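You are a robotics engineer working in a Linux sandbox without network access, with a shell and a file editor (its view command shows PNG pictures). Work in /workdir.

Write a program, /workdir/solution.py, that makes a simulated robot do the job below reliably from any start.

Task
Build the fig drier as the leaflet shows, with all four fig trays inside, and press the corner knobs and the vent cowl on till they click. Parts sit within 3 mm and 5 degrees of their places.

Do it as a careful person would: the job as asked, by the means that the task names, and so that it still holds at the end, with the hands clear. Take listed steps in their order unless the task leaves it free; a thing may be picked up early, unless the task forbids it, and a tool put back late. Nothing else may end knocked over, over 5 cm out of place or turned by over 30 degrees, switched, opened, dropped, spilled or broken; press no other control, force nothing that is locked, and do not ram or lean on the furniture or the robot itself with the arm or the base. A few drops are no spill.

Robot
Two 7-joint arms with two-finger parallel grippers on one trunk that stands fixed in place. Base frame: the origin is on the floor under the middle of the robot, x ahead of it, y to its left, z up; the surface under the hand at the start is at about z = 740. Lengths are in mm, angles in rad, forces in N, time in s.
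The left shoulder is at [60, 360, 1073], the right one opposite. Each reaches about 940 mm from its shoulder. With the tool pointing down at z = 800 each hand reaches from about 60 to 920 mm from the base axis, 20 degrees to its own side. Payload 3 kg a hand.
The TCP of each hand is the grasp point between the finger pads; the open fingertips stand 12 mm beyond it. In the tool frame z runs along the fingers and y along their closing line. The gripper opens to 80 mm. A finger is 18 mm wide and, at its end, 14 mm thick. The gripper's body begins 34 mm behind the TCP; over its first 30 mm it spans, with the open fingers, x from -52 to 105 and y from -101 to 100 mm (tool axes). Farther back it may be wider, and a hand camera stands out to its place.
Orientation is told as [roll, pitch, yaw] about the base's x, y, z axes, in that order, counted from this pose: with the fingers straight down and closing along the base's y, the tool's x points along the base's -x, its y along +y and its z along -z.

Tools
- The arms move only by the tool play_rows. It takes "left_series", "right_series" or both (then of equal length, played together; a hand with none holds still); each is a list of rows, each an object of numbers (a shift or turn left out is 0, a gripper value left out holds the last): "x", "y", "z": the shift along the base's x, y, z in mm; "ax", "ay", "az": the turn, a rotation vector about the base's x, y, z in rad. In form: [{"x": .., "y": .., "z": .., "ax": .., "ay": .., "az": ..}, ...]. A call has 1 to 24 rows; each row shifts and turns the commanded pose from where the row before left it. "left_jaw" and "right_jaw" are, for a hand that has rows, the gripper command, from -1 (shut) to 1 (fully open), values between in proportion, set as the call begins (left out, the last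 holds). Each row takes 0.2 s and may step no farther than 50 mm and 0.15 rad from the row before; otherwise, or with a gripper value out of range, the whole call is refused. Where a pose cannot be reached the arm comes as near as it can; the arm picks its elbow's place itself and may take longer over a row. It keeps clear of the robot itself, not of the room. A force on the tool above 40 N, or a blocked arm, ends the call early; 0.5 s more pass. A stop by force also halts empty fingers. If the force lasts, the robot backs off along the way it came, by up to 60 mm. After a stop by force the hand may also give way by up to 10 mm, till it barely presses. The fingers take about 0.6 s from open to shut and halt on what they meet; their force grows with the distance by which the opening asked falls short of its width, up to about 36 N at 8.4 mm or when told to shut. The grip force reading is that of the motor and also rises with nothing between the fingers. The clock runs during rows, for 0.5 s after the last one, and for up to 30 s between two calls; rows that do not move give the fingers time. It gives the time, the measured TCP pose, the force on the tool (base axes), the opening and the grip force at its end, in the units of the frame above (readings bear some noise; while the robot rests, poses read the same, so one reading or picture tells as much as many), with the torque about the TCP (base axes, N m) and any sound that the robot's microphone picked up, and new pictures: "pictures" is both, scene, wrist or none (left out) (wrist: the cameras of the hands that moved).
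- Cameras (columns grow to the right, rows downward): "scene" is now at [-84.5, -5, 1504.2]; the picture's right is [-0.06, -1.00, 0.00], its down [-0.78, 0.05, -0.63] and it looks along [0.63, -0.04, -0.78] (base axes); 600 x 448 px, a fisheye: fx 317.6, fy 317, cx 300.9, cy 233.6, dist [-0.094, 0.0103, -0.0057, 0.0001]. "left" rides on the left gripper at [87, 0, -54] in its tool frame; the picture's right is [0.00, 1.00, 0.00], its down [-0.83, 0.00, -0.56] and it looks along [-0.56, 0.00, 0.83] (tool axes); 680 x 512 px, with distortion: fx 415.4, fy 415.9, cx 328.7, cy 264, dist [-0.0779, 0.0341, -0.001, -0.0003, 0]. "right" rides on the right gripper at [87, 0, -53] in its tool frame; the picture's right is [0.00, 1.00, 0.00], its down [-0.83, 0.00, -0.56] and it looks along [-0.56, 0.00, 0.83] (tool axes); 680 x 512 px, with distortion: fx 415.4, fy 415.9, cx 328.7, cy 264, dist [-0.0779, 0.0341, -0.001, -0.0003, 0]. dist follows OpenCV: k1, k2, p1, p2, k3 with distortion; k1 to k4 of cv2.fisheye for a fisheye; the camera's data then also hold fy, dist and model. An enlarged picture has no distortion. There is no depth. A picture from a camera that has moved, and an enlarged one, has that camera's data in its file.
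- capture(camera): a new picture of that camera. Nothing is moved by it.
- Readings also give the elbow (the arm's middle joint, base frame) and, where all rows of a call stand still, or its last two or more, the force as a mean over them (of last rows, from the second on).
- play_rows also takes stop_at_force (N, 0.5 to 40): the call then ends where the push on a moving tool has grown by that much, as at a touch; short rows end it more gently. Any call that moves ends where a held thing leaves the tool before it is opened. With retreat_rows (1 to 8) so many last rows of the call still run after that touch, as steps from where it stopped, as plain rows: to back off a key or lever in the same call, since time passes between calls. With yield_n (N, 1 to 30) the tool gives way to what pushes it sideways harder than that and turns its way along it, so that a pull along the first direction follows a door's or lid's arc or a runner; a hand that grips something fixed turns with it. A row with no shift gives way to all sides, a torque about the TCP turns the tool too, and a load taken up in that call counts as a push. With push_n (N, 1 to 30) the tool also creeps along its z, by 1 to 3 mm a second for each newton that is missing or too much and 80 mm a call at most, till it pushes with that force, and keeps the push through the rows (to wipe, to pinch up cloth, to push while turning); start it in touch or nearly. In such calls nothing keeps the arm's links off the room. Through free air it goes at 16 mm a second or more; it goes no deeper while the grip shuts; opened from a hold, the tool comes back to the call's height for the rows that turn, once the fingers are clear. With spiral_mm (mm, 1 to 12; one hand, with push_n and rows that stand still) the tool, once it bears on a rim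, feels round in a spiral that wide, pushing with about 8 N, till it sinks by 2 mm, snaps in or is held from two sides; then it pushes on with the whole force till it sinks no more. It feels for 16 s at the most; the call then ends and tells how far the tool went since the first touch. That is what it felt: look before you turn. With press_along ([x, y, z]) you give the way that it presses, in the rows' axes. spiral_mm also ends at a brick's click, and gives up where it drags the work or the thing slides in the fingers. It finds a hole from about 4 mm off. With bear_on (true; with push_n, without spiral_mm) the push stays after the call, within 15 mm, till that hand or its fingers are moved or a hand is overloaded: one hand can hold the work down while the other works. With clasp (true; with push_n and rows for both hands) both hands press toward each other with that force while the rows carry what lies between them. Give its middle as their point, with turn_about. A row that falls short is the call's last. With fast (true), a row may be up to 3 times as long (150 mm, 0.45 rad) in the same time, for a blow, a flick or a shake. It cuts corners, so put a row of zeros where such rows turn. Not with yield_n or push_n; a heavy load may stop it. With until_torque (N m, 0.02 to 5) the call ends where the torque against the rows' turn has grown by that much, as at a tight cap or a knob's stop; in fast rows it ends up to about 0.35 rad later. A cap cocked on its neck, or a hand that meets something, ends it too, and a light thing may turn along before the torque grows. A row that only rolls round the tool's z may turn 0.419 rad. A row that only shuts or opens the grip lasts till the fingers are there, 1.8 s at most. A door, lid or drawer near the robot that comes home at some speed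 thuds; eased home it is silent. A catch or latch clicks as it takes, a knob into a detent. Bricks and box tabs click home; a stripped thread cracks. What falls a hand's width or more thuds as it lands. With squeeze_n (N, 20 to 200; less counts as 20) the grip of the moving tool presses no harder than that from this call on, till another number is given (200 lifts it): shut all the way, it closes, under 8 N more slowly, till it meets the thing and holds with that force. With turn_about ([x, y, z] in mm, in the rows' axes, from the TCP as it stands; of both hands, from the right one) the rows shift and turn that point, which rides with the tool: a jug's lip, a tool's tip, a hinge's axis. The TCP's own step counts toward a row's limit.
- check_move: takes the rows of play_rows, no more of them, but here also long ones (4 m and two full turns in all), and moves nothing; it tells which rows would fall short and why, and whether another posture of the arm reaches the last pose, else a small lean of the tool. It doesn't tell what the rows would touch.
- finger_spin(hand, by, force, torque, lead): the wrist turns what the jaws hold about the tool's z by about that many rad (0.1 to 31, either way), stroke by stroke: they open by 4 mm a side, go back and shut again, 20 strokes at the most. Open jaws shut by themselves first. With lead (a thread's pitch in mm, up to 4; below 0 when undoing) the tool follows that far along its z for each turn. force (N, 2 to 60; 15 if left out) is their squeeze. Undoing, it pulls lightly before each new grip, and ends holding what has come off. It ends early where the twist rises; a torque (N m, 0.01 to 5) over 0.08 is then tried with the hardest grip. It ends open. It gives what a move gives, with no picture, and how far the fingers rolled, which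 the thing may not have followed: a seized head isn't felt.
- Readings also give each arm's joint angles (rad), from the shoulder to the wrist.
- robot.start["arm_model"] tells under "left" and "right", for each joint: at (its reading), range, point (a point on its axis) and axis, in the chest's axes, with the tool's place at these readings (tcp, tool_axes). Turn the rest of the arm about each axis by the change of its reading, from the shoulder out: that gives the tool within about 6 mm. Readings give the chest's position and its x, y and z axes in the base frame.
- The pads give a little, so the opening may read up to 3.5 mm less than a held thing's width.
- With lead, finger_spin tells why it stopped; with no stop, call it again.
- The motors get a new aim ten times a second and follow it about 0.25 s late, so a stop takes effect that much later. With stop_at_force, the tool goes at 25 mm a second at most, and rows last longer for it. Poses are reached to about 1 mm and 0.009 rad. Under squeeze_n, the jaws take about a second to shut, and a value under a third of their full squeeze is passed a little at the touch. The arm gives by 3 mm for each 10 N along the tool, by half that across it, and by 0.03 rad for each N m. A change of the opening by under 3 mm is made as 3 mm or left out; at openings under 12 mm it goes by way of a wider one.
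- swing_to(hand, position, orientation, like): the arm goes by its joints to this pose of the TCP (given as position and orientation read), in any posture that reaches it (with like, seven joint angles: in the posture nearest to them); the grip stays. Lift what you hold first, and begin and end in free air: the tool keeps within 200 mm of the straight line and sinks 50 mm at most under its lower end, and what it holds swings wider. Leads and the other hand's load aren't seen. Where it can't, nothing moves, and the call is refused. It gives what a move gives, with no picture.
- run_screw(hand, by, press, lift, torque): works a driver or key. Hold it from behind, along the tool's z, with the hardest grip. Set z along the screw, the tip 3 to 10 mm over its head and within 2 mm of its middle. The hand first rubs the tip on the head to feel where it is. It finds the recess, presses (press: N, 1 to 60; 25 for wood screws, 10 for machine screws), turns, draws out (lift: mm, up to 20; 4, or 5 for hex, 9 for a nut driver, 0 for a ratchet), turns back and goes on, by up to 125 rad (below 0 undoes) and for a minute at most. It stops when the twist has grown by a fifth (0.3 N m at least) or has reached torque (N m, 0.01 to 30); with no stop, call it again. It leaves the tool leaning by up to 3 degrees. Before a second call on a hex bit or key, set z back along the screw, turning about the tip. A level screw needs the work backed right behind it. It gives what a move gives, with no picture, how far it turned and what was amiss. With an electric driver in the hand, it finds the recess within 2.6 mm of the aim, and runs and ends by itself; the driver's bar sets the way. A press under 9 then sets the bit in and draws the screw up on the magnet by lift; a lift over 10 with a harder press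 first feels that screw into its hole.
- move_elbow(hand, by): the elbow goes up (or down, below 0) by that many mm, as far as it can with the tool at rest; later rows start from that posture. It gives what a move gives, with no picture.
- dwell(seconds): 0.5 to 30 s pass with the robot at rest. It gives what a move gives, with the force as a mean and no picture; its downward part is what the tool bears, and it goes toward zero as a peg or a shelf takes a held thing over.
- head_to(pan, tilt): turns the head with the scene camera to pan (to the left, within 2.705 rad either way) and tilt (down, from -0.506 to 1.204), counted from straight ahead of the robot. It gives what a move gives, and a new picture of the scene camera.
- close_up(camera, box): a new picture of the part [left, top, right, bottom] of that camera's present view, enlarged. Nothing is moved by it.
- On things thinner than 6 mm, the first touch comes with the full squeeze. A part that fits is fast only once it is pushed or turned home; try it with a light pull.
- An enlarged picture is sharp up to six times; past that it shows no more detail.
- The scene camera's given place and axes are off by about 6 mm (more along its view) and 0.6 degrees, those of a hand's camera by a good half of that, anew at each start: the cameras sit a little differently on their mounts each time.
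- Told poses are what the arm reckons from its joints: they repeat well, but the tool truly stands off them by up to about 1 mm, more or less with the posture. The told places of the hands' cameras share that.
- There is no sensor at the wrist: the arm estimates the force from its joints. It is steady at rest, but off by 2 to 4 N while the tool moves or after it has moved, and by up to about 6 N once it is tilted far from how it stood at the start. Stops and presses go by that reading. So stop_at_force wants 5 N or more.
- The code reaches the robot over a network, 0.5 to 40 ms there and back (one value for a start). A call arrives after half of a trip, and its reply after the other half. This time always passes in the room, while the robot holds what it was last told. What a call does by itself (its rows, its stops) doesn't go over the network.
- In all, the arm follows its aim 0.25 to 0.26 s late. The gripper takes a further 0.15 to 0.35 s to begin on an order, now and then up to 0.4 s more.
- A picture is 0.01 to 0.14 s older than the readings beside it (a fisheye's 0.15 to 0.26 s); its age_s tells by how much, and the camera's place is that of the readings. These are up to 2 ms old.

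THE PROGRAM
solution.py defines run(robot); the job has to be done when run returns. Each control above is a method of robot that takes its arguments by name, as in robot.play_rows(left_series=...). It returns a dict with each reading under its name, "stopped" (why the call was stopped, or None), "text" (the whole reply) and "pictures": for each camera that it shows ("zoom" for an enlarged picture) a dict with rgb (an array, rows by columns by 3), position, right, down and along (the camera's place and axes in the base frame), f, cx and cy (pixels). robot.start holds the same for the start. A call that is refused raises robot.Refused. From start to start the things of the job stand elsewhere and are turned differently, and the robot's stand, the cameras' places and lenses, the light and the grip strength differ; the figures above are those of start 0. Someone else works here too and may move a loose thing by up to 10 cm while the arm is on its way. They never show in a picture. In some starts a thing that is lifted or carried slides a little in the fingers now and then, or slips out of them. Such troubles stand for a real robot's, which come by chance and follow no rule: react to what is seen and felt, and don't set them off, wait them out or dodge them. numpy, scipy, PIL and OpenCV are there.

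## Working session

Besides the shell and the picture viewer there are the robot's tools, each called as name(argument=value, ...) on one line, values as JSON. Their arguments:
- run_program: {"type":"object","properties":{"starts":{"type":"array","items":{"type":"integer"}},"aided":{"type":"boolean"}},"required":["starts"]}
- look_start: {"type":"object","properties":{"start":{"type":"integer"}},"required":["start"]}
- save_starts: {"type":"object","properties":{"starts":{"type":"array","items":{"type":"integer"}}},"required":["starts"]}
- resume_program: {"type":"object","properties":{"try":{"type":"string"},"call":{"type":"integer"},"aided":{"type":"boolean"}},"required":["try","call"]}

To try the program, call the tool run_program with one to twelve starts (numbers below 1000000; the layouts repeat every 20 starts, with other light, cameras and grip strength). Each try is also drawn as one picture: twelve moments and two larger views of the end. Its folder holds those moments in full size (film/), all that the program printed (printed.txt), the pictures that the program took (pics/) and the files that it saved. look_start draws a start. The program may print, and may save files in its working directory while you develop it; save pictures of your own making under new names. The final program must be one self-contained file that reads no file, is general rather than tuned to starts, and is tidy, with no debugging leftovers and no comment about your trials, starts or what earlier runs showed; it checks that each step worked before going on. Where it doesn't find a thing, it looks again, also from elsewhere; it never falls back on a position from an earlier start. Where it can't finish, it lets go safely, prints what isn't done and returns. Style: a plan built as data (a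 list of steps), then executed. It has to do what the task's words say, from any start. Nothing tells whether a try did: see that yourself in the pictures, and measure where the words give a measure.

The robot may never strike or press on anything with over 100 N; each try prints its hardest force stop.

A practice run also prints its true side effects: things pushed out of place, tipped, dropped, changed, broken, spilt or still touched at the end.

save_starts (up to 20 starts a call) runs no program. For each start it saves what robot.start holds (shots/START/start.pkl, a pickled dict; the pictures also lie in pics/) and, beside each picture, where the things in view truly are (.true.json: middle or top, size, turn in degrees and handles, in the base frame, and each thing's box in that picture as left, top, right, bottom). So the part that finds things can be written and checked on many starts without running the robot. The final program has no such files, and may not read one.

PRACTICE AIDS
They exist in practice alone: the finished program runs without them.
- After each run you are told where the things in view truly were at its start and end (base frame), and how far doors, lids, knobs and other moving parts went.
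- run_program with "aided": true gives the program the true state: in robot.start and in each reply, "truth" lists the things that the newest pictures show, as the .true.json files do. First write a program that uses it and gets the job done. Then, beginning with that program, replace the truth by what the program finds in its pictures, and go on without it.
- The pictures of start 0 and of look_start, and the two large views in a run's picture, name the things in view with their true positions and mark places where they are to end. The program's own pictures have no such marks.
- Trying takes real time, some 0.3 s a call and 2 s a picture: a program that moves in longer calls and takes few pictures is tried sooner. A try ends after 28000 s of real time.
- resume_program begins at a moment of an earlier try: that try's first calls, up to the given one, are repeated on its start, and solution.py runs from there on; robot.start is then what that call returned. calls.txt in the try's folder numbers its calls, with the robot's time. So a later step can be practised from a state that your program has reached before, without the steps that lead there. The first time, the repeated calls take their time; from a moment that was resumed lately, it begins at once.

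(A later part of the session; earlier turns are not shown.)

```bash
cd /workdir && cat src/50_kinds.py src/60_arm.py src/70_bench.py
```

```text
# ---------------------------------------------------------------- the parts of the kit

CLEAR_SIGHT = 0.42


@dataclass(eq=False)
class Grip:
    """A way to hold a part."""
    pose: np.ndarray          # the hand's, in the part's frame
    width: float              # between the fingers
    opening: int              # of the fingers as they come to it
    seats: bool = False       # whether the part can be built in from it
    pinch: bool = False       # whether just the fingertips get hold
    rough: np.ndarray = None  # how the part lay, if it is only to be set down like that elsewhere
    cost: float = 0.0


@dataclass(eq=False)
class Kind:
    """How a kind of part looks, how it is held and how it goes in."""
    name: str
    count: int
    shape: Shape
    marks: list = None                           # its colours, if it stands on the table
    core: list = None                            # and those by which it is found when it has fallen
    flips: list = field(default_factory=lambda: [IDENTITY])  # turns that leave the latter much the same
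    spins: int = 2                               # in how many turns about its z it is just the same
    spacing: float = 150.0                       # how near two of them can lie
    grips: list = field(default_factory=list)
    play: tuple = (3.0, 0.8, 3.0, 0.02, 0.05, 0.01)  # in the fingers, along and about the hand's axes
    entries: list = field(default_factory=list)  # ways into its seat: its poses, counted from the seat
    hover: np.ndarray = field(default_factory=lambda: at(z=12))  # where it waits, counted from the way's start
    last: np.ndarray = field(default_factory=at)  # its pose as it is let go, counted from the seat
    clear_sight: float = CLEAR_SIGHT             # the least agreement in a hand's camera
    least_agreement: float = 0.25                # and in a search
    least_merit: float = 0.1
    room: float = 10.0                           # that it needs beside the drier to be picked up

    @property
    def round(self):
        return self.spins > 4

    @property
    def middle(self):
        return self.shape.bounds.mean(0)

    @property
    def top(self):
        """The middle of the face by which it is pressed down."""
        return UP * self.shape.skin[np.abs(self.shape.skin[:, :2]).max(1) < 20, 2].max()

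    def spun(self, pose):
        return [pose @ at(yaw=turn) for turn in turns(self.spins)]

    def flipped(self, pose):
        """Poses about the same middle that are easily taken for this one."""
        centre = pose @ at(*self.middle)
        centre = at(*centre[:3, 3]) if self.round else centre @ inverse(self.flips[0])
        return [centre @ flip @ at(*-self.middle) for flip in self.flips]


def leaning(grips, seating=0.0):
    """The grips, and the same with the hand leaning about the fingers' closing line, which gives more reach."""
    return grips + [Grip(backed(grip.pose, 6 * size) @ pitched(lean), grip.width, grip.opening,
                         seats=size <= seating, cost=grip.cost + 200 * size)
                    for size in (0.1, 0.2, 0.3, 0.4, 0.5) for lean in (size, -size) for grip in grips]


def round_grips(height, reach, width):
    """Across the axis at this height, from straight above to straight below."""
    return [Grip(backed(at(z=height) @ pitched(lean), reach + min(3.5, 6 * abs(lean))), width, width + 20,
                 seats=abs(lean) < 0.31, cost=200 * abs(lean)) for lean in 0.15 * np.arange(-20, 22)]


def rail_grips(offsets, height, width, seating=0.0):
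    """Across the top rail, from its middle toward the camera's end."""
    return leaning([Grip(at(0, side * offset, height, -side * QUARTER), width, width + 22, seats=True, cost=2 * offset)
                    for offset in offsets for side in (1, -1)], seating)


def side_grips(x, y, width):
    """Across the thickness of an upright side."""
    return [Grip(at(x, side * y, z) @ rolled(-side * QUARTER) @ at(yaw=yaw), width, width + 26, cost=100)
            for z in (40, 70) for side in (1, -1) for yaw in (QUARTER, -QUARTER)]


def pinches(face, x, bars):
    """Across bars (y, z, width, whether upright) from the face toward +x or -x, with the fingertips at x."""
    return [Grip(backed(at(x, y, z) @ pitched(face * QUARTER), FINGERTIP) @ at(yaw=turn + QUARTER * (not standing)),
                 width, width + 14, pinch=True, cost=200 + 0.3 * math.hypot(y, z - 70))
            for y, z, width, standing in bars for turn in (0, math.pi)]


def straight_entry(height, depth):
    return [[at(z=height + 3), at(z=height - depth)]]


def leaning_entry(side):
    """A screen has no chamfer: one corner dips into its groove, then the edge, then the screen is set upright."""
    return [at(side * across, along, FRAME_HEIGHT - depth) @ motion([0, 0, 0, -rake, side * lean, 0]) @ at(-4 * side, -77)
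            for across, along, depth, lean, rake in ((2.0, 75.0, -3.0, 0.2, 0.03), (2.0, 75.0, 2.0, 0.2, 0.03),
                                                     (2.0, 78.2, 2.0, 0.2, 0.03), (2.0, 78.2, 2.0, 0.2, 0.0),
                                                     (4.7, 78.0, 2.5, 0.2, 0.0), (4.7, 77.5, 4.5, 0.1, 0.0),
                                                     (4.2, 77.0, 8.0, 0.0, 0.0))]


def toppled(*tilts):
    return [IDENTITY, pitched(math.pi)] + [at(yaw=yaw) @ pitched(tilt) for tilt in tilts for yaw in turns(10)]


FLAT_FLIPS = [pitched(QUARTER) @ rolled(roll) @ at(yaw=yaw) for roll in turns(4) for yaw in turns(2)]
TRAY_GRIPS = leaning([Grip(at(0, 57, 17, yaw), TRAY_WALL, 28, seats=True) for yaw in (0, math.pi)]
                     + [Grip(at(66.5, 17, 17, yaw), TRAY_WALL, 20, cost=150) for yaw in (QUARTER, -QUARTER)])
FRAME_GRIPS = (rail_grips((20, 40), 136, 16, 0.4) + side_grips(2, 78, 20)
               + pinches(-1, -3.5, [(y, z, 24, True) for y in (68, -68) for z in (30, 70, 110)] + [(0, 135, 14, False)])
               + pinches(1, 13, [(y, z, 38, False) for y in (0, 35, -35) for z in (29, 61, 93)]))
SCREEN_BARS = [(y, z, 13, True) for y in (70.5, -70.5) for z in (30, 70, 110)] \
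    + [(y, z, 13, False) for y in (0, 40, -40) for z in (6.5, 133.5)]
SCREEN_GRIPS = rail_grips((0, 15, 30), 140, 8) + side_grips(0, 77, 8) + pinches(1, 1.5, SCREEN_BARS)
ROUND_PLAY = (1.0, 0.8, 1.5, 0.005, 0.03, 0.005)

BASES = Kind("drier base", 1, BASE, BASE_MARKS, BASE_MARKS[:4])
RACKS = Kind("rack", 1, RACK, RACK_MARKS, least_agreement=0.1, least_merit=0.04)
ROOFS = Kind("drier roof", 1, ROOF, ROOF_MARKS, ROOF_MARKS[:2] + ROOF_MARKS[3:], [IDENTITY, at(yaw=QUARTER)],
             grips=leaning([Grip(at(z=22.5, yaw=yaw), 36, 60, seats=True) for yaw in (0, QUARTER)]),
             play=(1.0, 0.8, 2.0, 0.02, 0.05, 0.05), entries=straight_entry(PEG_ABOVE, 6))
TRAYS = Kind("fig tray", 4, TRAY, TRAY_MARKS, TRAY_CORE, [IDENTITY, at(yaw=QUARTER)], spacing=100, grips=TRAY_GRIPS,
             play=(3.0, 0.8, 3.0, 0.05, 0.05, 0.02), entries=[[at(y=152, z=4), at(y=112, z=4)]],
             hover=at(y=22, z=12), last=at(y=42))
KNOBS = Kind("corner knob", 4, KNOB, KNOB_MARKS, KNOB_CORE, toppled(QUARTER, 2.45), 24, 24, round_grips(10, 5, 22),
             ROUND_PLAY, straight_entry(PEG_ABOVE - ROOF_HEIGHT, 5), clear_sight=0.3, least_merit=0.2, room=55)
COWLS = Kind("vent cowl", 1, COWL, COWL_MARKS, COWL_CORE, toppled(1.2, 2.7), 24, 40, round_grips(25, 3, 42),
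             ROUND_PLAY, straight_entry(SPIGOT, 5), clear_sight=0.3, least_merit=0.12, room=45)
FRAMES = Kind("side frame", 2, FRAME, None, FRAME_CORE, FLAT_FLIPS, 1, grips=FRAME_GRIPS,
              entries=straight_entry(PEG_BELOW, 6))
SCREENS = Kind("fly screen", 2, SCREEN, None, SCREEN_CORE, FLAT_FLIPS[:4:2], grips=SCREEN_GRIPS,
               entries=[leaning_entry(1), leaning_entry(-1)])
ON_TABLE = (ROOFS, BASES, RACKS, TRAYS, KNOBS, COWLS)

# Where the parts belong, in the base's frame; its +y is the front.
EAVES = BASE_HEIGHT + FRAME_HEIGHT
NEAR_SEAT, FAR_SEAT = at(-POST_X, 0, BASE_HEIGHT), at(POST_X, 0, BASE_HEIGHT, math.pi)
BACK_SEAT, FRONT_SEAT = (at(0, y, BASE_HEIGHT, QUARTER) for y in (-GROOVE_Y, GROOVE_Y))
TRAY_SEATS = [at(z=BASE_HEIGHT + top) for top in RUNNER_TOPS]
ROOF_SEAT = at(z=EAVES)
KNOB_SEATS = [at(x, y, EAVES + ROOF_HEIGHT) for x, y in both(POST_X, POST_Y)]
COWL_SEAT = at(z=EAVES + COLLAR_TOP - SPIGOT)


@dataclass(eq=False)
class Part:
    """A part with its last known pose."""
    kind: Kind
    pose: np.ndarray
    holder: "Part" = None     # the rack or the base that it sits in
    seat: np.ndarray = None   # its pose on that holder
    lost: bool = False        # it is no longer at its pose and has to be looked for
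    stray: bool = False       # it was lost and may lie any way up
    doubts: int = 0           # how often it was not to be had at its pose
    clicked: bool = False

    def points(self):
        return moved(self.pose, self.kind.shape.skin)

    def note(self, pose):
        """Notes a new pose, turned as like the old one as the part's symmetry allows."""
        turn = yaw_of(inverse(pose) @ self.pose)
        self.pose = pose @ at(yaw=turn if self.kind.round else turn - wrapped(turn, 2 * math.pi / self.kind.spins))


# ---------------------------------------------------------------- an arm with its hand and camera

HAND_TO_WRIST, WRIST_OFFSET, ARM_LENGTH = 210.0, 88.0, 719.0
ROLL_MIDDLE, ROLL_RANGE, MOST_TILT = 0.785, 2.65, 1.0
LEAST_TURN = 0.006  # the arm follows neither smaller turns nor shifts of less than a whole millimetre
MOST_ROWS = 24


class Setback(Exception):
    """Something did not work out; the step may be tried again."""


def row_of(step):
    return dict(zip(("x", "y", "z", "ax", "ay", "az"), map(float, step)))


def rows_through(poses):
    return [row_of([*(after - before)[:3, 3], *step_of(after @ inverse(before))[3:]])
            for before, after in zip(poses, poses[1:])]


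class Arm:
    def __init__(self, robot, name, side):
        self.robot, self.name, self.side = robot, name, side
        self.shoulder = np.array([60.0, 360.0 * side, 1073.0])
        self.rest = at(330, 620 * side, 1050)
        self.read(robot.start)
        self.lens = View(robot.start["pictures"][name])
        self.mount = inverse(self.pose) @ self.lens.told
        self.mount_error = self.posture_error = IDENTITY
        self.load = self.grip = self.lie = None  # the held part, the grip on it and its pose in the hand
        self.mate = None
        self.clicked = False

    def read(self, reply):
        self.reply = reply
        self.pose = at(*reply[self.name + "_position"])
        self.pose[:3, :3] = Rotation.from_euler("xyz", reply[self.name + "_orientation"]).as_matrix()
        self.opening = reply[self.name + "_width"]
        self.force = np.array(reply[self.name + "_wrist_force"])

    # What the arm can reach

    def wrist(self, pose):
        flange = moved(pose, (0, 0, HAND_TO_WRIST))
        outward = flange - self.shoulder
        outward -= pose[:3, 2] * (outward @ pose[:3, 2])
        return flange - WRIST_OFFSET * outward / np.linalg.norm(outward)

    def slack(self, pose):
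        """How much farther the arm could stretch."""
        return ARM_LENGTH - float(np.linalg.norm(self.wrist(pose) - self.shoulder))

    def easy_yaw(self, pose):
        """The yaw at which the last joint is in the middle of its range."""
        x, y = pose[:2, 3] - self.shoulder[:2]
        return math.atan2(y, x) - self.side * ROLL_MIDDLE

    def roll(self, pose):
        return wrapped(yaw_of(pose) - self.easy_yaw(pose))

    def strain(self, pose):
        """How awkward a pose is: best the hand is upright, faces away from the shoulder and has reach to spare."""
        return 8 * abs(self.roll(pose) - self.side * ROLL_MIDDLE) + 60 * tilt_of(pose) - min(self.slack(pose), 25)

    def reaches(self, pose, spare=6.0):
        tilt = tilt_of(pose)
        return tilt < MOST_TILT and abs(self.roll(pose)) < ROLL_RANGE - 0.6 * tilt and self.slack(pose) > spare

    def can_turn_to(self, goal):
        """Whether the joints allow a pose; for a hand that leans much, the robot itself is asked."""
        if tilt_of(goal) < 0.55:
            return True
        rows = rows_through([self.pose] + self.way(self.pose, goal, 150.0, 0.4))
        return "fall short" not in self.robot.check_move(**{self.name + "_series": rows})["text"]

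    def within_reach(self, pose):
        for _ in range(3):
            inward = self.shoulder[:2] - pose[:2, 3]
            pose = at(*(max(0.0, 3.0 - self.slack(pose)) * inward / np.linalg.norm(inward))) @ pose
        return pose

    # Moving

    def way(self, start, goal, stride, turn=0.14):
        """Evenly spaced poses after start up to goal, turning the way that the last joint allows."""
        ends = []
        for pose in (start, goal):
            yaw = self.easy_yaw(pose) + self.roll(pose)
            ends.append(np.r_[step_of(pose @ at(yaw=-yaw)), yaw])
        change = ends[1] - ends[0]
        count = math.ceil(max(np.linalg.norm(change[:3]) / stride, np.linalg.norm(change[3:]) / turn, 1))
        return [self.within_reach(motion(step) @ at(yaw=step[6])) for step in np.linspace(*ends, count + 1)[1:]]

    def play(self, rows, **options):
        """Plays the rows; returns why they were stopped, if they were."""
        self.posture_error = IDENTITY
        for first in range(0, len(rows), MOST_ROWS):
            self.read(self.robot.play_rows(**{self.name + "_series": rows[first:first + MOST_ROWS]}, **options))
            self.clicked |= any(sound in str(self.reply.get("heard")) for sound in ("snap", "click"))
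            if self.load and self.opening < min(self.grip.width - 4, 15):
                self.load.lost = True
                raise Setback(f"the {self.let_go().kind.name} slipped out of the fingers")
            if self.reply["stopped"]:
                return self.reply["stopped"]
        return None

    def move(self, *goals, start=None, stride=40.0, **options):
        """Goes through the goals, or, given a start, makes the steps that would lead from there through them."""
        poses = [self.pose if start is None else start]
        for goal in goals:
            poses += self.way(poses[-1], goal, stride)
        return self.play(rows_through(poses), **options)

    def go(self, *goals, stride=40.0):
        """A move through free air."""
        stopped = self.move(*goals, stride=stride)
        if stopped:
            raise Setback(f"the {self.name} arm was {stopped}")

    def lift(self, height, stride=10.0):
        self.go(raised(self.pose, height), stride=stride)

    def feel(self, shift, force=7.0, stride=3.0):
        """A slow shift that ends at a touch; returns whether it did."""
        return bool(self.move(at(*shift) @ self.pose, stride=stride, stop_at_force=force))

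    def press(self, force):
        """Presses down step by step, up to this force or a click; returns by how much the aim was lowered."""
        self.clicked, rest, travel = False, self.force[2], 0.0
        while not self.clicked and self.force[2] - rest < force and travel < 1.5 * force:
            travel += 3.0
            if self.play([{"z": -1.0}] * 3):
                break
        return travel

    def settle(self, goal, point=(0.0, 0.0, 0.0)):
        """Goes to the goal and corrects the pose until a point of the hand is where the goal has it."""
        self.go(goal, stride=20.0)
        for may_turn in (True, True, False, False):
            turn = step_of(goal @ inverse(self.pose))[3:]
            turn *= may_turn * (np.abs(turn) > LEAST_TURN)
            lever = moved(motion([0, 0, 0, *turn]), self.pose[:3, :3] @ point)
            shift = np.round(0.85 * (moved(goal, point) - self.pose[:3, 3] - lever))
            if not (turn.any() or shift.any()):
                return
            self.play([row_of([*shift, *turn])])

    def set_jaws(self, opening):
        if abs(opening - self.opening) > 2:
            self.play([{"x": 0.0}] * 2, **{self.name + "_jaw": opening / 40.0 - 1.0})

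    def held(self):
        """The pose of the part in the hand."""
        return self.pose @ self.lie

    def let_go(self):
        part, self.load = self.load, None
        part.pose = self.held()
        self.set_jaws(self.grip.opening)
        return part

    def body(self):
        return hand_shape(round(self.opening))

    # Looking

    def looking_at(self, point, distance, yaw, pitch=0.0):
        """The hand's pose that has a point before its camera, well below the fingers in the picture."""
        turned = at(yaw=yaw) @ pitched(pitch)
        return at(*(point - moved(turned @ self.mount, distance * np.array([0.0, -0.17, 0.985])))) @ turned

    def look(self, points):
        """An enlarged picture of these points."""
        error = self.mount_error @ self.posture_error
        self.lens.pose = self.pose @ self.mount @ error
        picture = self.robot.close_up(camera=self.name, box=self.lens.box_around(points))["pictures"]["zoom"]
        return View(picture, error, [(Shape(meshes=self.body().boxes[:6]), self.pose), (self.mate.body(), self.mate.pose)])


# ---------------------------------------------------------------- the table and what is on it

TABLE_Z = 740.0
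AREA = np.array([[490.0, -720.0], [960.0, 720.0]])
EMPTY_HEIGHT, LOAD_HEIGHT, BERTH = 220.0, 45.0, 25.0  # over the table, and from what stands on it


def around(pose, radius, height=0.0):
    return moved(upright(pose), circle(radius, 0.0, 12) + circle(radius, height, 12))


def surroundings(shape, pose, margin):
    """The corners of a box that holds the shape with a margin."""
    return moved(pose, list(itertools.product(*(shape.bounds + [[-margin], [margin]]).T)))


class Bench:
    """Knows where the parts are and moves the hands among them."""

    def __init__(self, robot):
        self.robot = robot
        self.arms = self.right, self.left = Arm(robot, "right", -1), Arm(robot, "left", 1)
        self.right.mate, self.left.mate = self.left, self.right
        self.parts = []
        self.table_z = TABLE_Z
        self.building = False

    def all_of(self, kind):
        return [part for part in self.parts if part.kind is kind]

    @property
    def base(self):
        return self.all_of(BASES)[0]

    def standing(self, *but):
        return [part for part in self.parts if part not in (*but, self.left.load, self.right.load)]

    def is_on_table(self, part):
        return part.kind.marks and abs(part.pose[2, 3] - self.table_z) < 4 and tilt_of(part.pose) < 0.06

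    def assembly(self, holder):
        """The base or the rack with all that sits in it. Trays lie too loosely to be measured by."""
        members = [(part.kind.shape, part.seat) for part in self.parts if part.holder is holder]
        return Shape.joined([(holder.kind.shape, IDENTITY)] + [member for member in members if member[0] is not TRAY],
                            [member for member in members if member[0] is TRAY])

    def put_at(self, holder, pose):
        holder.pose = pose
        for part in self.parts:
            if part.holder is holder:
                part.note(pose @ part.seat)

    def obstacles(self, *but):
        return np.vstack([np.zeros((0, 3))] + [part.points() for part in self.standing(*but)])

    def is_clear(self, arm, pose, opening, points, margin=3.0):
        """Whether the hand can come down to just before a pose, and from there along its fingers into it."""
        hand, wrist = hand_shape(opening), arm.wrist(pose)
        if hand.lowest(pose) < self.table_z:
            return False
        points = points[np.abs(points - pose[:3, 3]).max(1) < 450]
        forearm, offsets = (arm.shoulder - wrist) / np.linalg.norm(arm.shoulder - wrist), points - wrist
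        off_forearm = np.linalg.norm(offsets - np.clip(offsets @ forearm, 0, 380)[:, None] * forearm, axis=1)
        return not (off_forearm.min(initial=99) < 62 or hand.escape(backed(pose, margin - 0.5), pose[:3, 2], points, margin)
                    or hand.escape(backed(pose, 35), UP, points, margin))

    def headroom(self, bodies, height):
        """How far some (shape, pose) have to rise to be this high over the table and over all that stands on it."""
        points = self.obstacles()
        points = points[points[:, 2] > self.table_z + height - BERTH]
        return max(max(self.table_z + height - shape.lowest(pose), shape.escape(pose, UP, points, BERTH))
                   for shape, pose in bodies)

    def overhead(self, arm, pose):
        """The pose straight above this one in which the hand, and its load, keep clear of everything."""
        load = [(arm.load.kind.shape, pose @ arm.lie)] if arm.load else []
        return raised(pose, self.headroom([(arm.body(), pose), *load], LOAD_HEIGHT if load else EMPTY_HEIGHT))

    def cross(self, arm, goal):
        """Up, across and down to the goal. A load is carried no higher than it has to be."""
        level = min(arm.pose[2, 3], goal[2, 3])
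        poses = [raised(pose, level - pose[2, 3]) for pose in (arm.pose, *arm.way(arm.pose, goal, 38.0))]
        heights = ndimage.maximum_filter1d([self.overhead(arm, pose)[2, 3] for pose in poses], 3)
        if arm.load:
            heights[[0, -1]] = np.maximum(heights[[0, -1]], (arm.pose[2, 3], goal[2, 3]))
        else:
            heights = np.maximum(heights, np.linspace(arm.pose[2, 3], goal[2, 3], len(poses)))
        heights = np.minimum(np.maximum.accumulate(heights), np.maximum.accumulate(heights[::-1])[::-1])
        arm.go(*(raised(pose, height - level) for pose, height in zip(poses, heights)), goal)

    def post(self, arm):
        """The pose from which an idle hand watches the drier."""
        return arm.looking_at(moved(self.base.pose, (0, 0, 150)), 520, -1.0 * arm.side, -0.45)

    def withdraw(self, arm, place):
        if misfit_of(arm.pose, place)[0] > 40:
            self.cross(arm, place)

    def travel(self, arm, goal):
        """Goes to the goal, the other hand having withdrawn."""
        mate = arm.mate
        watches = self.building and mate.side * (self.post(mate)[1, 3] - goal[1, 3]) > 120
        self.withdraw(mate, self.post(mate) if watches else mate.rest)
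        if apart(arm.pose, goal) < 30 and misfit_of(arm.pose, goal)[1] < 0.15:
            arm.go(goal)
        else:
            self.cross(arm, goal)

    def park(self):
        for arm in sorted(self.arms, key=lambda arm: -arm.side * arm.pose[1, 3]):
            self.withdraw(arm, arm.rest)
```

```bash
cd /workdir && cat src/72_scout.py
```

```text
# ---------------------------------------------------------------- looking

# How far off a pose may be, along and about its own axes.
ON_A_PLANE = (6.0, 6.0, 0.7, 0.002, 0.002, 0.06)
IN_THE_RACK = (3.0, 3.0, 1.0, 0.005, 0.02, 0.02)
LOOSELY_SEATED = (3.0, 3.0, 3.0, 0.02, 0.02, 0.02)
MOVED = (60.0, 60.0, 0.7, 0.002, 0.002, 0.2)
ANYHOW = (8.0, 8.0, 8.0, 0.12, 0.12, 0.12)
DRIER_PLAY = (3.0, 3.0, 0.7, 0.003, 0.003, 0.02)
BETWEEN_THE_ARMS = (1.2, 1.2, 1.2, 0.002, 0.002, 0.003)


class Scout(Bench):
    """Finds the parts and measures them."""

    def __init__(self, robot):
        super().__init__(robot)
        self.head_error = IDENTITY

    # Looking over the table

    def head_views(self):
        self.park()
        lens = View(self.robot.head_to(pan=0.0, tilt=0.8)["pictures"]["scene"], self.head_error)
        boxes = [lens.box_around(around(at(AREA[:, 0].mean(), y, self.table_z), 230, 60)) for y in (440, 0, -440)]
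        return [View(self.robot.close_up(camera="scene", box=box)["pictures"]["zoom"], self.head_error)
                for box in boxes]

    @staticmethod
    def is_taken(kind, pose, others):
        """Whether a part of this kind could not stand there for the others."""
        core = moved(pose, circle(0.2 * kind.spacing, 0.0))
        return any(other.kind.shape.gap(moved(inverse(other.pose), core)) < 0 for other in others)

    def candidates(self, views, kind, low, high, others, blockers=()):
        """The places at which the views show a part of this kind on the table, the likeliest first."""
        shape, found = FULL_RACK if kind is RACKS else kind.shape, []
        for guess, alike in search(views, kind, np.maximum(low, AREA[0]), np.minimum(high, AREA[1]), self.table_z):
            if not self.is_taken(kind, guess, others):
                starts = [(0, shift, 0, 0, 0, 0) for shift in (-20, -10, 0, 10, 20)] if kind is RACKS else (None,)
                pose, agreement = fit(views, shape, guess, ON_A_PLANE, blockers, starts=starts)
                if agreement > kind.least_agreement:
                    found.append((upright(pose), alike * agreement))
        return [pose for pose, merit in sorted(found, key=lambda entry: -entry[1]) if merit > kind.least_merit]

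    def enter(self, views):
        """Notes the parts in the views that are still missing."""
        for kind in ON_TABLE:
            missing = len(self.all_of(kind)) < kind.count
            for pose in self.candidates(views, kind, *AREA, self.parts) if missing else ():
                if len(self.all_of(kind)) < kind.count and not self.is_taken(kind, pose, self.parts):
                    if kind is BASES and pose[1, 1] < pose[0, 1]:
                        pose = pose @ at(yaw=math.pi)  # its front is the opening that faces the left arm
                    self.parts.append(part := Part(kind, pose))
                    if kind is RACKS:
                        self.parts += [Part(FRAMES, pose @ seat, part, seat) for seat in FRAMES_IN_RACK]
                        self.parts += [Part(SCREENS, pose @ seat, part, seat) for seat in SCREENS_IN_RACK]

    def survey(self, views, needed):
        """Finds the parts in the head's views, and with the hands' cameras those needed that do not show there."""
        self.parts = []
        self.enter(views)
        for arm, y, yaw in ((self.right, -440, 0), (self.right, -200, 0), (self.right, -560, 0.8),
                            (self.left, 0, -0.5), (self.left, 230, 0), (self.left, 480, 0)):
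            for x in (700, 500):
                if any(len(self.all_of(kind)) < kind.count for kind in needed):
                    self.travel(arm, at(x, y, 1040, yaw))
                    self.enter([arm.look(around(at(x + 100, y, self.table_z), 400))])
        for kind in needed:
            if not self.all_of(kind):
                raise Setback(f"no {kind.name} was found")
            self.parts += [Part(kind, self.all_of(kind)[0].pose, lost=True) for _ in range(kind.count - len(self.all_of(kind)))]

    # Looking at one part

    def blockers(self, part, pose):
        return [(other.kind.shape, other.pose) for other in self.standing(part)
                if apart(other.pose, pose) < 420 and not other.lost]

    def sight(self, arm, part):
        """Measures a part at its last place; returns whether it is still there."""
        kind = part.kind
        spread = ON_A_PLANE if self.is_on_table(part) else IN_THE_RACK if part.holder else LOOSELY_SEATED
        view = arm.look(surroundings(kind.shape, part.pose, 15))
        pose, agreement = fit([view], kind.shape, part.pose, spread, self.blockers(part, part.pose))
        there = agreement > CLEAR_SIGHT * (0.6 if part.stray else 1.0) and misfit_of(pose, part.pose)[0] < 7
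        if there:
            part.note(pose)
        return there

    def visit(self, arm, part, yaw=0.0):
        """Looks for a part from high up, where it is seen even if it has been moved; returns whether it was."""
        kind, spot = part.kind, part.pose[:2, 3]
        if part.holder:
            self.travel(arm, self.overhead(arm, arm.looking_at(moved(part.holder.pose, 90 * UP), 400, yaw)))
            self.locate(arm, part.holder)
            return True
        self.travel(arm, self.overhead(arm, at(*part.pose[:3, 3], yaw) @ at(x=-60)))
        view = arm.look(around(part.pose, np.linalg.norm(kind.shape.bounds[1, :2]) + 120, kind.top[2]))
        others = [other for other in self.standing(part) if apart(other.pose, part.pose) > kind.spacing / 2]
        poses = self.candidates([view], kind, spot - 125, spot + 125, others, self.blockers(part, part.pose))
        if poses:
            part.note(min(poses, key=lambda pose: apart(pose, part.pose)))
        part.lost = not poses
        return bool(poses)

    def locate(self, arm, holder):
        """Measures the rack or the drier as a whole, even if it has been moved."""
        shape, guess = self.assembly(holder), holder.pose
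        view = arm.look(surroundings(shape, guess, 90))
        fits = [fit([view], shape, pose, ON_A_PLANE) for pose in (RACKS.spun(guess) if holder.kind is RACKS else [guess])]
        pose, agreement = best_of(*fits, scan([view], shape, guess, MOVED, count=40000))
        if agreement < 0.7 * CLEAR_SIGHT:
            raise Setback(f"the {holder.kind.name} is not where it was")
        self.put_at(holder, pose)

    def sight_load(self, arm, cameras, play):
        """Measures how the part lies in the hand."""
        shape = arm.load.kind.shape
        sights = [(camera.look(surroundings(shape, arm.held(), 15)), shape, ()) for camera in cameras]
        step, traces = adjust(sights, lambda step: [arm.pose @ motion(step) @ arm.lie] * len(sights), play)
        if agreement_of(traces) > 0.7 * CLEAR_SIGHT:
            arm.lie = motion(step) @ arm.lie

    def measure(self, arm, part):
        """Measures the drier and a part at it together, with both hands' cameras; returns the part's pose on the base."""
        watcher, kind, shape = arm.mate, part.kind, self.assembly(self.base)
        guess = arm.held() if part is arm.load else part.pose
        pivot, play = (arm.pose, kind.play) if part is arm.load else (guess, LOOSELY_SEATED)
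        near = arm.look(surroundings(kind.shape, guess, 30))
        far = watcher.look(np.vstack([surroundings(shape, self.base.pose, 0), surroundings(kind.shape, guess, 0)]))

        def place(unknowns):
            base = self.base.pose
            drier, pose = base @ motion(unknowns[:6]), pivot @ motion(unknowns[6:12]) @ inverse(pivot) @ guess
            skew = base @ motion(unknowns[12:]) @ inverse(base)
            return drier, pose, skew @ drier, skew @ pose

        def attempt(start):
            drier, pose = place(start)[:2]
            sights = [(view, *seen) for view in (near, far)
                      for seen in ((shape, [(kind.shape, pose)]), (kind.shape, [(shape, drier)]))]
            unknowns, traces = adjust(sights, place, (*DRIER_PLAY, *play, *BETWEEN_THE_ARMS), start=start)
            return agreement_of(traces[1::2]), agreement_of(traces[::2]), unknowns

        seen, drier_seen, unknowns = attempt(np.zeros(18))
        if drier_seen < CLEAR_SIGHT:
            self.locate(watcher, self.base)
            seen, drier_seen, unknowns = attempt(np.zeros(18))
        for spread in (np.divide(ANYHOW, 2), ANYHOW):
            if seen < 1.5 * kind.clear_sight:
                slid = scan([near, far], kind.shape, guess, spread, [(shape, place(unknowns)[0])])[0]
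                other = attempt(np.r_[unknowns[:6], step_of(inverse(pivot) @ slid @ inverse(guess) @ pivot), unknowns[12:]])
                seen, drier_seen, unknowns = other if other[0] > seen + 0.04 else (seen, drier_seen, unknowns)
        if seen < kind.clear_sight or drier_seen < 0.7 * CLEAR_SIGHT:
            part.lost = part is not arm.load
            raise Setback(f"the {kind.name} is not seen at the drier")
        drier, pose, skewed, _ = place(unknowns)
        watcher.posture_error = inverse(far.told @ watcher.mount_error) @ drier @ inverse(skewed) @ far.pose
        self.put_at(self.base, drier)
        part.pose = pose
        if part is arm.load:
            arm.lie = inverse(arm.pose) @ pose
        return inverse(drier) @ pose

    # Looking for a part that is lost

    def views_around(self, point, radius):
        """Pictures of what lies about a point, from all the sides that the hands can get to."""
        views, yaws = [], [2.8, 1.9, 0.95, 0.0, -0.95, -1.9, -2.8]
        for yaw in yaws if self.right.pose[1, 3] > -self.left.pose[1, 3] else yaws[::-1]:
            poses = {arm: self.overhead(arm, arm.looking_at(point, 380, yaw, -0.2)) for arm in self.arms}
            arm = max(self.arms, key=lambda arm: arm.reaches(poses[arm], -30) * (arm.slack(poses[arm]) + 30))
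            if arm.reaches(poses[arm], -30):
                arm.set_jaws(80)
                self.travel(arm, poses[arm])
                views.append(arm.look(ball(radius, 0.0) + point))
        return views

    def inspect(self, part, guess):
        """Looks closely at a place; returns whether the part lies there, about as guessed or turned over."""
        kind, before = part.kind, part.pose
        views = self.views_around(moved(guess, kind.middle), np.linalg.norm(kind.shape.bounds[1] - kind.middle) + 25)
        pose, agreement, blockers = guess, 0.0, self.blockers(part, guess)
        for _ in range(2):
            pose, agreement = best_of((pose, agreement), *(scan(views, kind.shape, start, ANYHOW, blockers)
                                                           for start in kind.flipped(pose)))
        if agreement < CLEAR_SIGHT or any(np.linalg.norm(moved(pose, kind.middle) - moved(place, kind.middle)) < 12
                                          for shape, place in blockers if shape is kind.shape):
            return False
        if kind is SCREENS:  # it is alike either way up, and topples over the edge that it lands on
            pose = min(pose, pose @ at(z=SCREEN_HEIGHT) @ rolled(math.pi),
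                       key=lambda pose: apart(pose, before) + pose[2, 3])
        part.note(pose)
        part.holder, part.lost, part.stray, part.doubts = None, False, True, 0
        return True

    def recover(self, part):
        """Finds a lost part, near its last place or else anywhere on the table."""
        last = moved(part.pose, part.kind.middle)[:2]
        elsewhere = [np.array([AREA[:, 0].mean(), y]) for y in (-520, -180, 180, 520)]
        for spot in (last, *sorted(elsewhere, key=lambda spot: np.linalg.norm(spot - last))):
            views = self.views_around(np.r_[spot, self.table_z + 50], 260)
            low, high = np.maximum(spot - 260, AREA[0] - 60), np.minimum(spot + 260, AREA[1] + 60)
            hunt = Hunt(views, self.blockers(part, at(*spot)), part.kind,
                        np.r_[low, self.table_z - CELL], np.r_[high, self.table_z + 310])
            if any(self.inspect(part, guess) for guess in hunt.guesses()):
                return self.park()
        raise Setback(f"a {part.kind.name} is nowhere to be seen")

    def find(self, kind):
        """The parts of a kind that wait to be built in, after looking for all that is lost."""
        for part in self.standing():
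            if part.lost:
                self.recover(part)
        return [part for part in self.standing() if part.kind is kind and part.holder is not self.base]

    # Finding how the cameras truly sit

    def calibrate_hand(self, arm, part):
        """Finds how the hand's camera truly sits, from one part seen from several sides."""
        shape, guess, seen = part.kind.shape, part.pose, []
        for yaw, pitch in ((0, 0), (-1.2, 0), (0, 0.4), (1.57, 0), (2.3, 0.2), (3.0, 0)):
            arm.go(arm.looking_at(guess[:3, 3], 305, -arm.side * yaw, pitch))
            view = arm.look(moved(guess, 1.3 * shape.points))
            pose, _ = fit([view], shape, guess, (10, 10, 3, 0.001, 0.001, 0.03), reaches=(12, 8, 6, 4, 3, 2),
                          starts=[(x, y, 0, 0, 0, 0) for x in (-9, 0, 9) for y in (-9, 0, 9)])
            pose, agreement = fit([view], shape, pose, (5, 5, 5, 0.02, 0.02, 0.02), reaches=(2, *FINE))
            if agreement < part.kind.least_agreement:
                raise Setback(f"the {part.kind.name} was lost from sight")
            seen.append((view.told, inverse(view.pose) @ pose))

        def misfit(unknowns):
            back = inverse(guess @ at(*unknowns[6:]))
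            errors = [step_of(back @ told @ motion(unknowns[:6]) @ local) for told, local in seen]
            return np.r_[(errors / np.array([0.3, 0.3, 0.4, 0.002, 0.002, 0.002])).ravel(),
                         unknowns[:3] / 3, unknowns[3:6] / 0.005]

        result = least_squares(misfit, np.zeros(10), x_scale=[1, 1, 1, 0.01, 0.01, 0.01, 1, 1, 1, 0.01], loss="soft_l1")
        if np.abs(result.fun).max() > 8:
            raise Setback(f"the views of the {part.kind.name} do not agree")
        arm.mount_error = motion(result.x[:6])
        part.pose = guess @ at(*result.x[6:])

    def calibrate_head(self, views, known):
        """Finds how the head's camera truly sits, from parts that the hands have measured."""
        pairs = []
        for part in known:
            spot = part.pose[:2, 3]
            for pose in self.candidates(views, part.kind, spot - 40, spot + 40, [])[:1]:
                turn = yaw_of(part.pose) - yaw_of(pose)
                corners = [(x, y, 10) for x, y in both(70, 60)]
                pairs.append((moved(pose @ at(yaw=turn - wrapped(turn, math.pi)), corners), moved(part.pose, corners)))
        if not pairs:
            raise Setback("the head's camera does not show what the hands saw")
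        seen, true = (np.vstack(points) for points in zip(*pairs))
        view = views[1]
        told = view.told

        def rays(camera, points):
            local = moved(inverse(camera), points)
            return local / np.linalg.norm(local, axis=1, keepdims=True)

        def misfit(step):
            camera = told @ motion(step)
            return np.r_[1000 * (rays(camera, true) - rays(view.pose, seen)).ravel(), step[:3] / 6, step[3:] / 0.01]

        step = least_squares(misfit, np.zeros(6), x_scale=[1, 1, 1, 0.001, 0.001, 0.001]).x
        self.head_error = motion(step)
        return [View(view.picture, self.head_error) for view in views]
```

```bash
cd /workdir && cat src/75_handler.py
```

```text
# ---------------------------------------------------------------- taking, passing and putting down


@dataclass(eq=False)
class Hold:
    """A way for an arm to take a part where it lies."""
    arm: Arm
    part: Part
    pose: np.ndarray  # the part's, spun to suit the grip
    grip: Grip

    @cached_property
    def hand(self):
        return self.pose @ self.grip.pose


@lru_cache(maxsize=None)
def landing(kind, grip):
    """A part's pose as it meets the table: upright, or a round one as nearly so as the hand's body allows."""
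    if grip.rough is not None:
        return grip.rough
    for lean in sorted(0.08 * np.arange(-40, 41), key=abs) if kind.round else ():
        pose = raised(pitched(lean), -kind.shape.lowest(pitched(lean)))
        if hand_shape(grip.opening).lowest(pose @ grip.pose) > 1.0:
            return pose
    return IDENTITY


class Handler(Scout):
    """Moves the parts about."""

    def __init__(self, robot):
        super().__init__(robot)
        self.misses = []  # hand poses in which the fingers did not get their part
        self.known_area = AREA

    @staticmethod
    def holds(arm, part, place, grips):
        """The ways in which an arm reaches a part that lies in this place."""
        found = (Hold(arm, part, pose, grip) for pose in part.kind.spun(place) for grip in grips)
        return [hold for hold in found if arm.reaches(hold.hand)]

    def cost(self, hold):
        missed = sum((misfit_of(hold.hand, pose) < (10, 0.2)).all() for pose in self.misses)
        return hold.arm.strain(hold.hand) + hold.grip.cost + 150 * missed

    def rough_holds(self, arm, part):
        """Ways to get hold of a round part just to move it, however it lies and however tight its place."""
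        points, middle = part.points(), moved(part.pose, part.kind.middle)
        for lean, yaw in itertools.product((0.0, 0.1, 0.2, 0.3, 0.45), turns(36)):
            hand = at(*middle, arm.easy_yaw(part.pose) + arm.side * ROLL_MIDDLE) @ pitched(-lean) @ at(yaw=yaw)
            width = np.ptp(points @ hand[:3, 1])
            opening = round(width) + 10
            hand = backed(hand, max(3.0, points[:, 2].min() + 2 - hand_shape(opening).lowest(hand)))
            if arm.reaches(hand):
                yield Hold(arm, part, part.pose, Grip(inverse(part.pose) @ hand, width, opening, cost=10 * width + 200 * lean,
                                                      rough=at(*-part.pose[:2, 3], -points[:, 2].min()) @ part.pose))

    def all_holds(self, part):
        holds = [hold for arm in self.arms for hold in self.holds(arm, part, part.pose, part.kind.grips)]
        holds += [hold for arm in self.arms if part.kind.round for hold in self.rough_holds(arm, part)]
        return sorted(holds, key=self.cost)

    def is_open(self, hold):
        return (self.is_clear(hold.arm, hold.hand, hold.grip.opening, self.obstacles(hold.part))
                and hold.arm.can_turn_to(hold.hand))

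    def close_on(self, arm, part, grip):
        """From just before a part, looks at it once more, goes in and shuts the fingers on it."""
        if not self.sight(arm, part):
            trouble = f"the {part.kind.name} is not where it was"
        else:
            goal = part.pose @ grip.pose
            arm.settle(backed(goal, 16))
            touched = arm.feel(-goal[:3, 2] * (16 + 3 * grip.pinch), 8, stride=2 if grip.pinch else 4)
            trouble = f"the fingers met something beside the {part.kind.name}"
            if not touched or (inverse(goal) @ arm.pose)[2, 3] < 2 + grip.pinch:
                if touched and grip.pinch:
                    arm.go(backed(arm.pose, -1.5))
                arm.set_jaws(0)
                if abs(arm.opening - grip.width) < (4 if grip.rough is None else 10):
                    arm.load, arm.grip, arm.lie = part, grip, inverse(grip.pose)
                    part.holder, part.doubts = None, 0
                    return
                trouble = f"the fingers missed the {part.kind.name}"
                arm.set_jaws(grip.opening)
            self.misses.append(goal)
        arm.go(backed(arm.pose, 45), stride=15)
        part.doubts += 1
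        part.lost = part is not arm.mate.load and (part.stray or part.doubts > 1)
        raise Setback(trouble)

    def pick(self, hold):
        """Picks a part up unless it turns out to have been moved; returns whether it did."""
        arm, part = hold.arm, hold.part
        part.pose = hold.pose
        if not part.stray:
            arm.set_jaws(80)
            if not self.visit(arm, part, yaw_of(hold.hand)) or (misfit_of(part.pose, hold.pose) > (12, 0.15)).any():
                return False
        arm.set_jaws(hold.grip.opening)
        self.travel(arm, backed(part.pose @ hold.grip.pose, 35))
        self.close_on(arm, part, hold.grip)
        if part.kind is TRAYS and self.building:
            on_base = moved(inverse(self.base.pose), part.points())
            if BASE.gap(on_base) < -10 and on_base[:, 1].mean() > 30:  # it sticks out of the drier
                arm.go(at(*self.base.pose[:3, :3] @ (0, 110 - on_base[:, 1].min(), 3)) @ arm.pose, stride=8)
        arm.lift(30)
        if hold.grip.pinch:
            self.sight_load(arm, [arm], ANYHOW)
        return True

    def put_down(self, arm, pose):
        self.travel(arm, raised(pose, 25) @ inverse(arm.lie))
        self.sight_load(arm, [arm], arm.load.kind.play)
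        arm.settle(raised(pose, 20) @ inverse(arm.lie))
        arm.feel((0, 0, -22), 6, stride=2)
        part = arm.let_go()
        part.lost, part.stray = tilt_of(pose) > 0.1, False
        part.pose = part.pose if part.lost else upright(part.pose, pose[2, 3])
        arm.go(backed(arm.pose, 35), stride=10)

    def free_spots(self, part, keep_off):
        """Places on the table for a part, the nearest first, that keep clear of these poses of the base."""
        kind, (low, high) = part.kind, self.known_area
        others, points = self.standing(part), self.obstacles(part)
        spots = [at(x, y, self.table_z, yaw) for x in np.arange(low[0], high[0], 15) for y in np.arange(low[1], high[1], 15)
                 for yaw in ((0.0,) if kind.round else (0.0, QUARTER))]
        room = kind.room + 10
        if kind.round and tilt_of(part.pose) > 0.1:  # it may roll, and the hand may have to take it from any side
            low, room = low + (40, 0), 125
        for spot in sorted(spots, key=lambda spot: apart(spot, part.pose)):
            outline = moved(spot, kind.shape.points[::3])
            if ((outline[:, :2] > low) & (outline[:, :2] < high)).all() \
                    and all(BASE.gap(moved(inverse(pose), outline)) > room for pose in keep_off) \
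                    and not self.is_taken(kind, spot, others) \
                    and kind.shape.gap(moved(inverse(spot), points)) > (35 if kind.round else 15):
                yield spot

    def landing_at(self, spot, arm, part, grip):
        """A pose at the spot in which the arm can set down a part that it holds by this grip, if there is one."""
        poses = [pose @ landing(part.kind, grip) for pose in part.kind.spun(spot)]
        for pose in sorted(poses, key=lambda pose: arm.strain(pose @ grip.pose)):
            if arm.reaches(pose @ grip.pose, 15) and self.is_open(Hold(arm, part, pose, grip)):
                return pose
        return None

    def shift(self, part, spots):
        """Sets a part down, as upright as can be, at the first of the spots to which an arm can carry it."""
        holds = sorted(self.all_holds(part),
                       key=lambda hold: tilt_of(landing(part.kind, hold.grip)) + 4 * (hold.grip.rough is not None))
        holds = list(itertools.islice(filter(self.is_open, holds), 8))
        for spot, hold in ((spot, hold) for spot in (spots if holds else ()) for hold in holds):
            pose = self.landing_at(spot, hold.arm, part, hold.grip)
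            if pose is not None:
                if self.pick(hold):
                    self.put_down(hold.arm, pose)
                return True
        return False

    def put_back(self, arm):
        """Sets down what the hand holds: in its place in the rack, or on the table."""
        part = arm.load
        if part.kind.marks:
            poses = (self.landing_at(spot, arm, part, arm.grip) for spot in self.free_spots(part, [self.base.pose]))
        else:
            poses = (pose for pose in part.kind.spun(self.all_of(RACKS)[0].pose @ part.seat)
                     if arm.reaches(pose @ arm.grip.pose, 0))
        flat = at(*arm.held()[:2, 3], self.table_z) @ at(*-arm.held()[:3, 3]) @ arm.held()
        flat = raised(flat, self.headroom([(part.kind.shape, flat)], BERTH) - BERTH)
        self.put_down(arm, next((pose for pose in poses if pose is not None), flat))

    def meetings(self, giver, kind, held, grip):
        """Poses in the air, the best first, in which a part that is held so can be taken by the other hand."""
        hand, ups = hand_shape(80), [held[:3, 2], grip.pose[:3, 2]][::giver.side]
        if abs(ups[0] @ ups[1]) > 0.5 or hand.escape(grip.pose, grip.pose[:3, 2], moved(held, hand.skin), 20):
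            return []
        turn = Rotation.align_vectors([(0, 1, 1), (0, -1, 1)], ups)[0].as_rotvec()
        found = []
        for y, yaw in itertools.product((0, 130, -130, 260, -260), (0, 0.35, -0.35)):
            pose = at(620, y, self.table_z + 200, yaw) @ motion([0, 0, 0, *turn]) @ at(*-kind.middle)
            hands = ((giver, held), (giver.mate, grip.pose))
            if all(arm.reaches(pose @ place, 40) for arm, place in hands):
                pose = raised(pose, -200)
                rise = self.headroom([(kind.shape, pose)] + [(hand, pose @ place) for _, place in hands], LOAD_HEIGHT)
                found.append((rise + sum(arm.strain(pose @ place) for arm, place in hands), raised(pose, rise + 15)))
        return [pose for _, pose in sorted(found, key=lambda entry: entry[0])]

    def hand_over(self, giver, grip, pose):
        """Passes the held part to the other hand, which takes it by this grip."""
        taker, part = giver.mate, giver.load
        self.withdraw(taker, taker.rest)
        self.cross(giver, pose @ inverse(giver.lie))
        taker.set_jaws(80)
        self.cross(taker, backed(giver.held() @ grip.pose, 110))
        for play in (ANYHOW, LOOSELY_SEATED):
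            self.sight_load(giver, self.arms, play)
            part.pose, part.stray = giver.held(), True
            taker.go(backed(part.pose @ grip.pose, 35), stride=20)
        taker.set_jaws(grip.opening)
        self.close_on(taker, part, grip)
        giver.let_go()
        giver.go(backed(giver.pose, 110), stride=15)
        self.withdraw(giver, giver.rest)
        self.sight_load(taker, [taker], part.kind.play)
```

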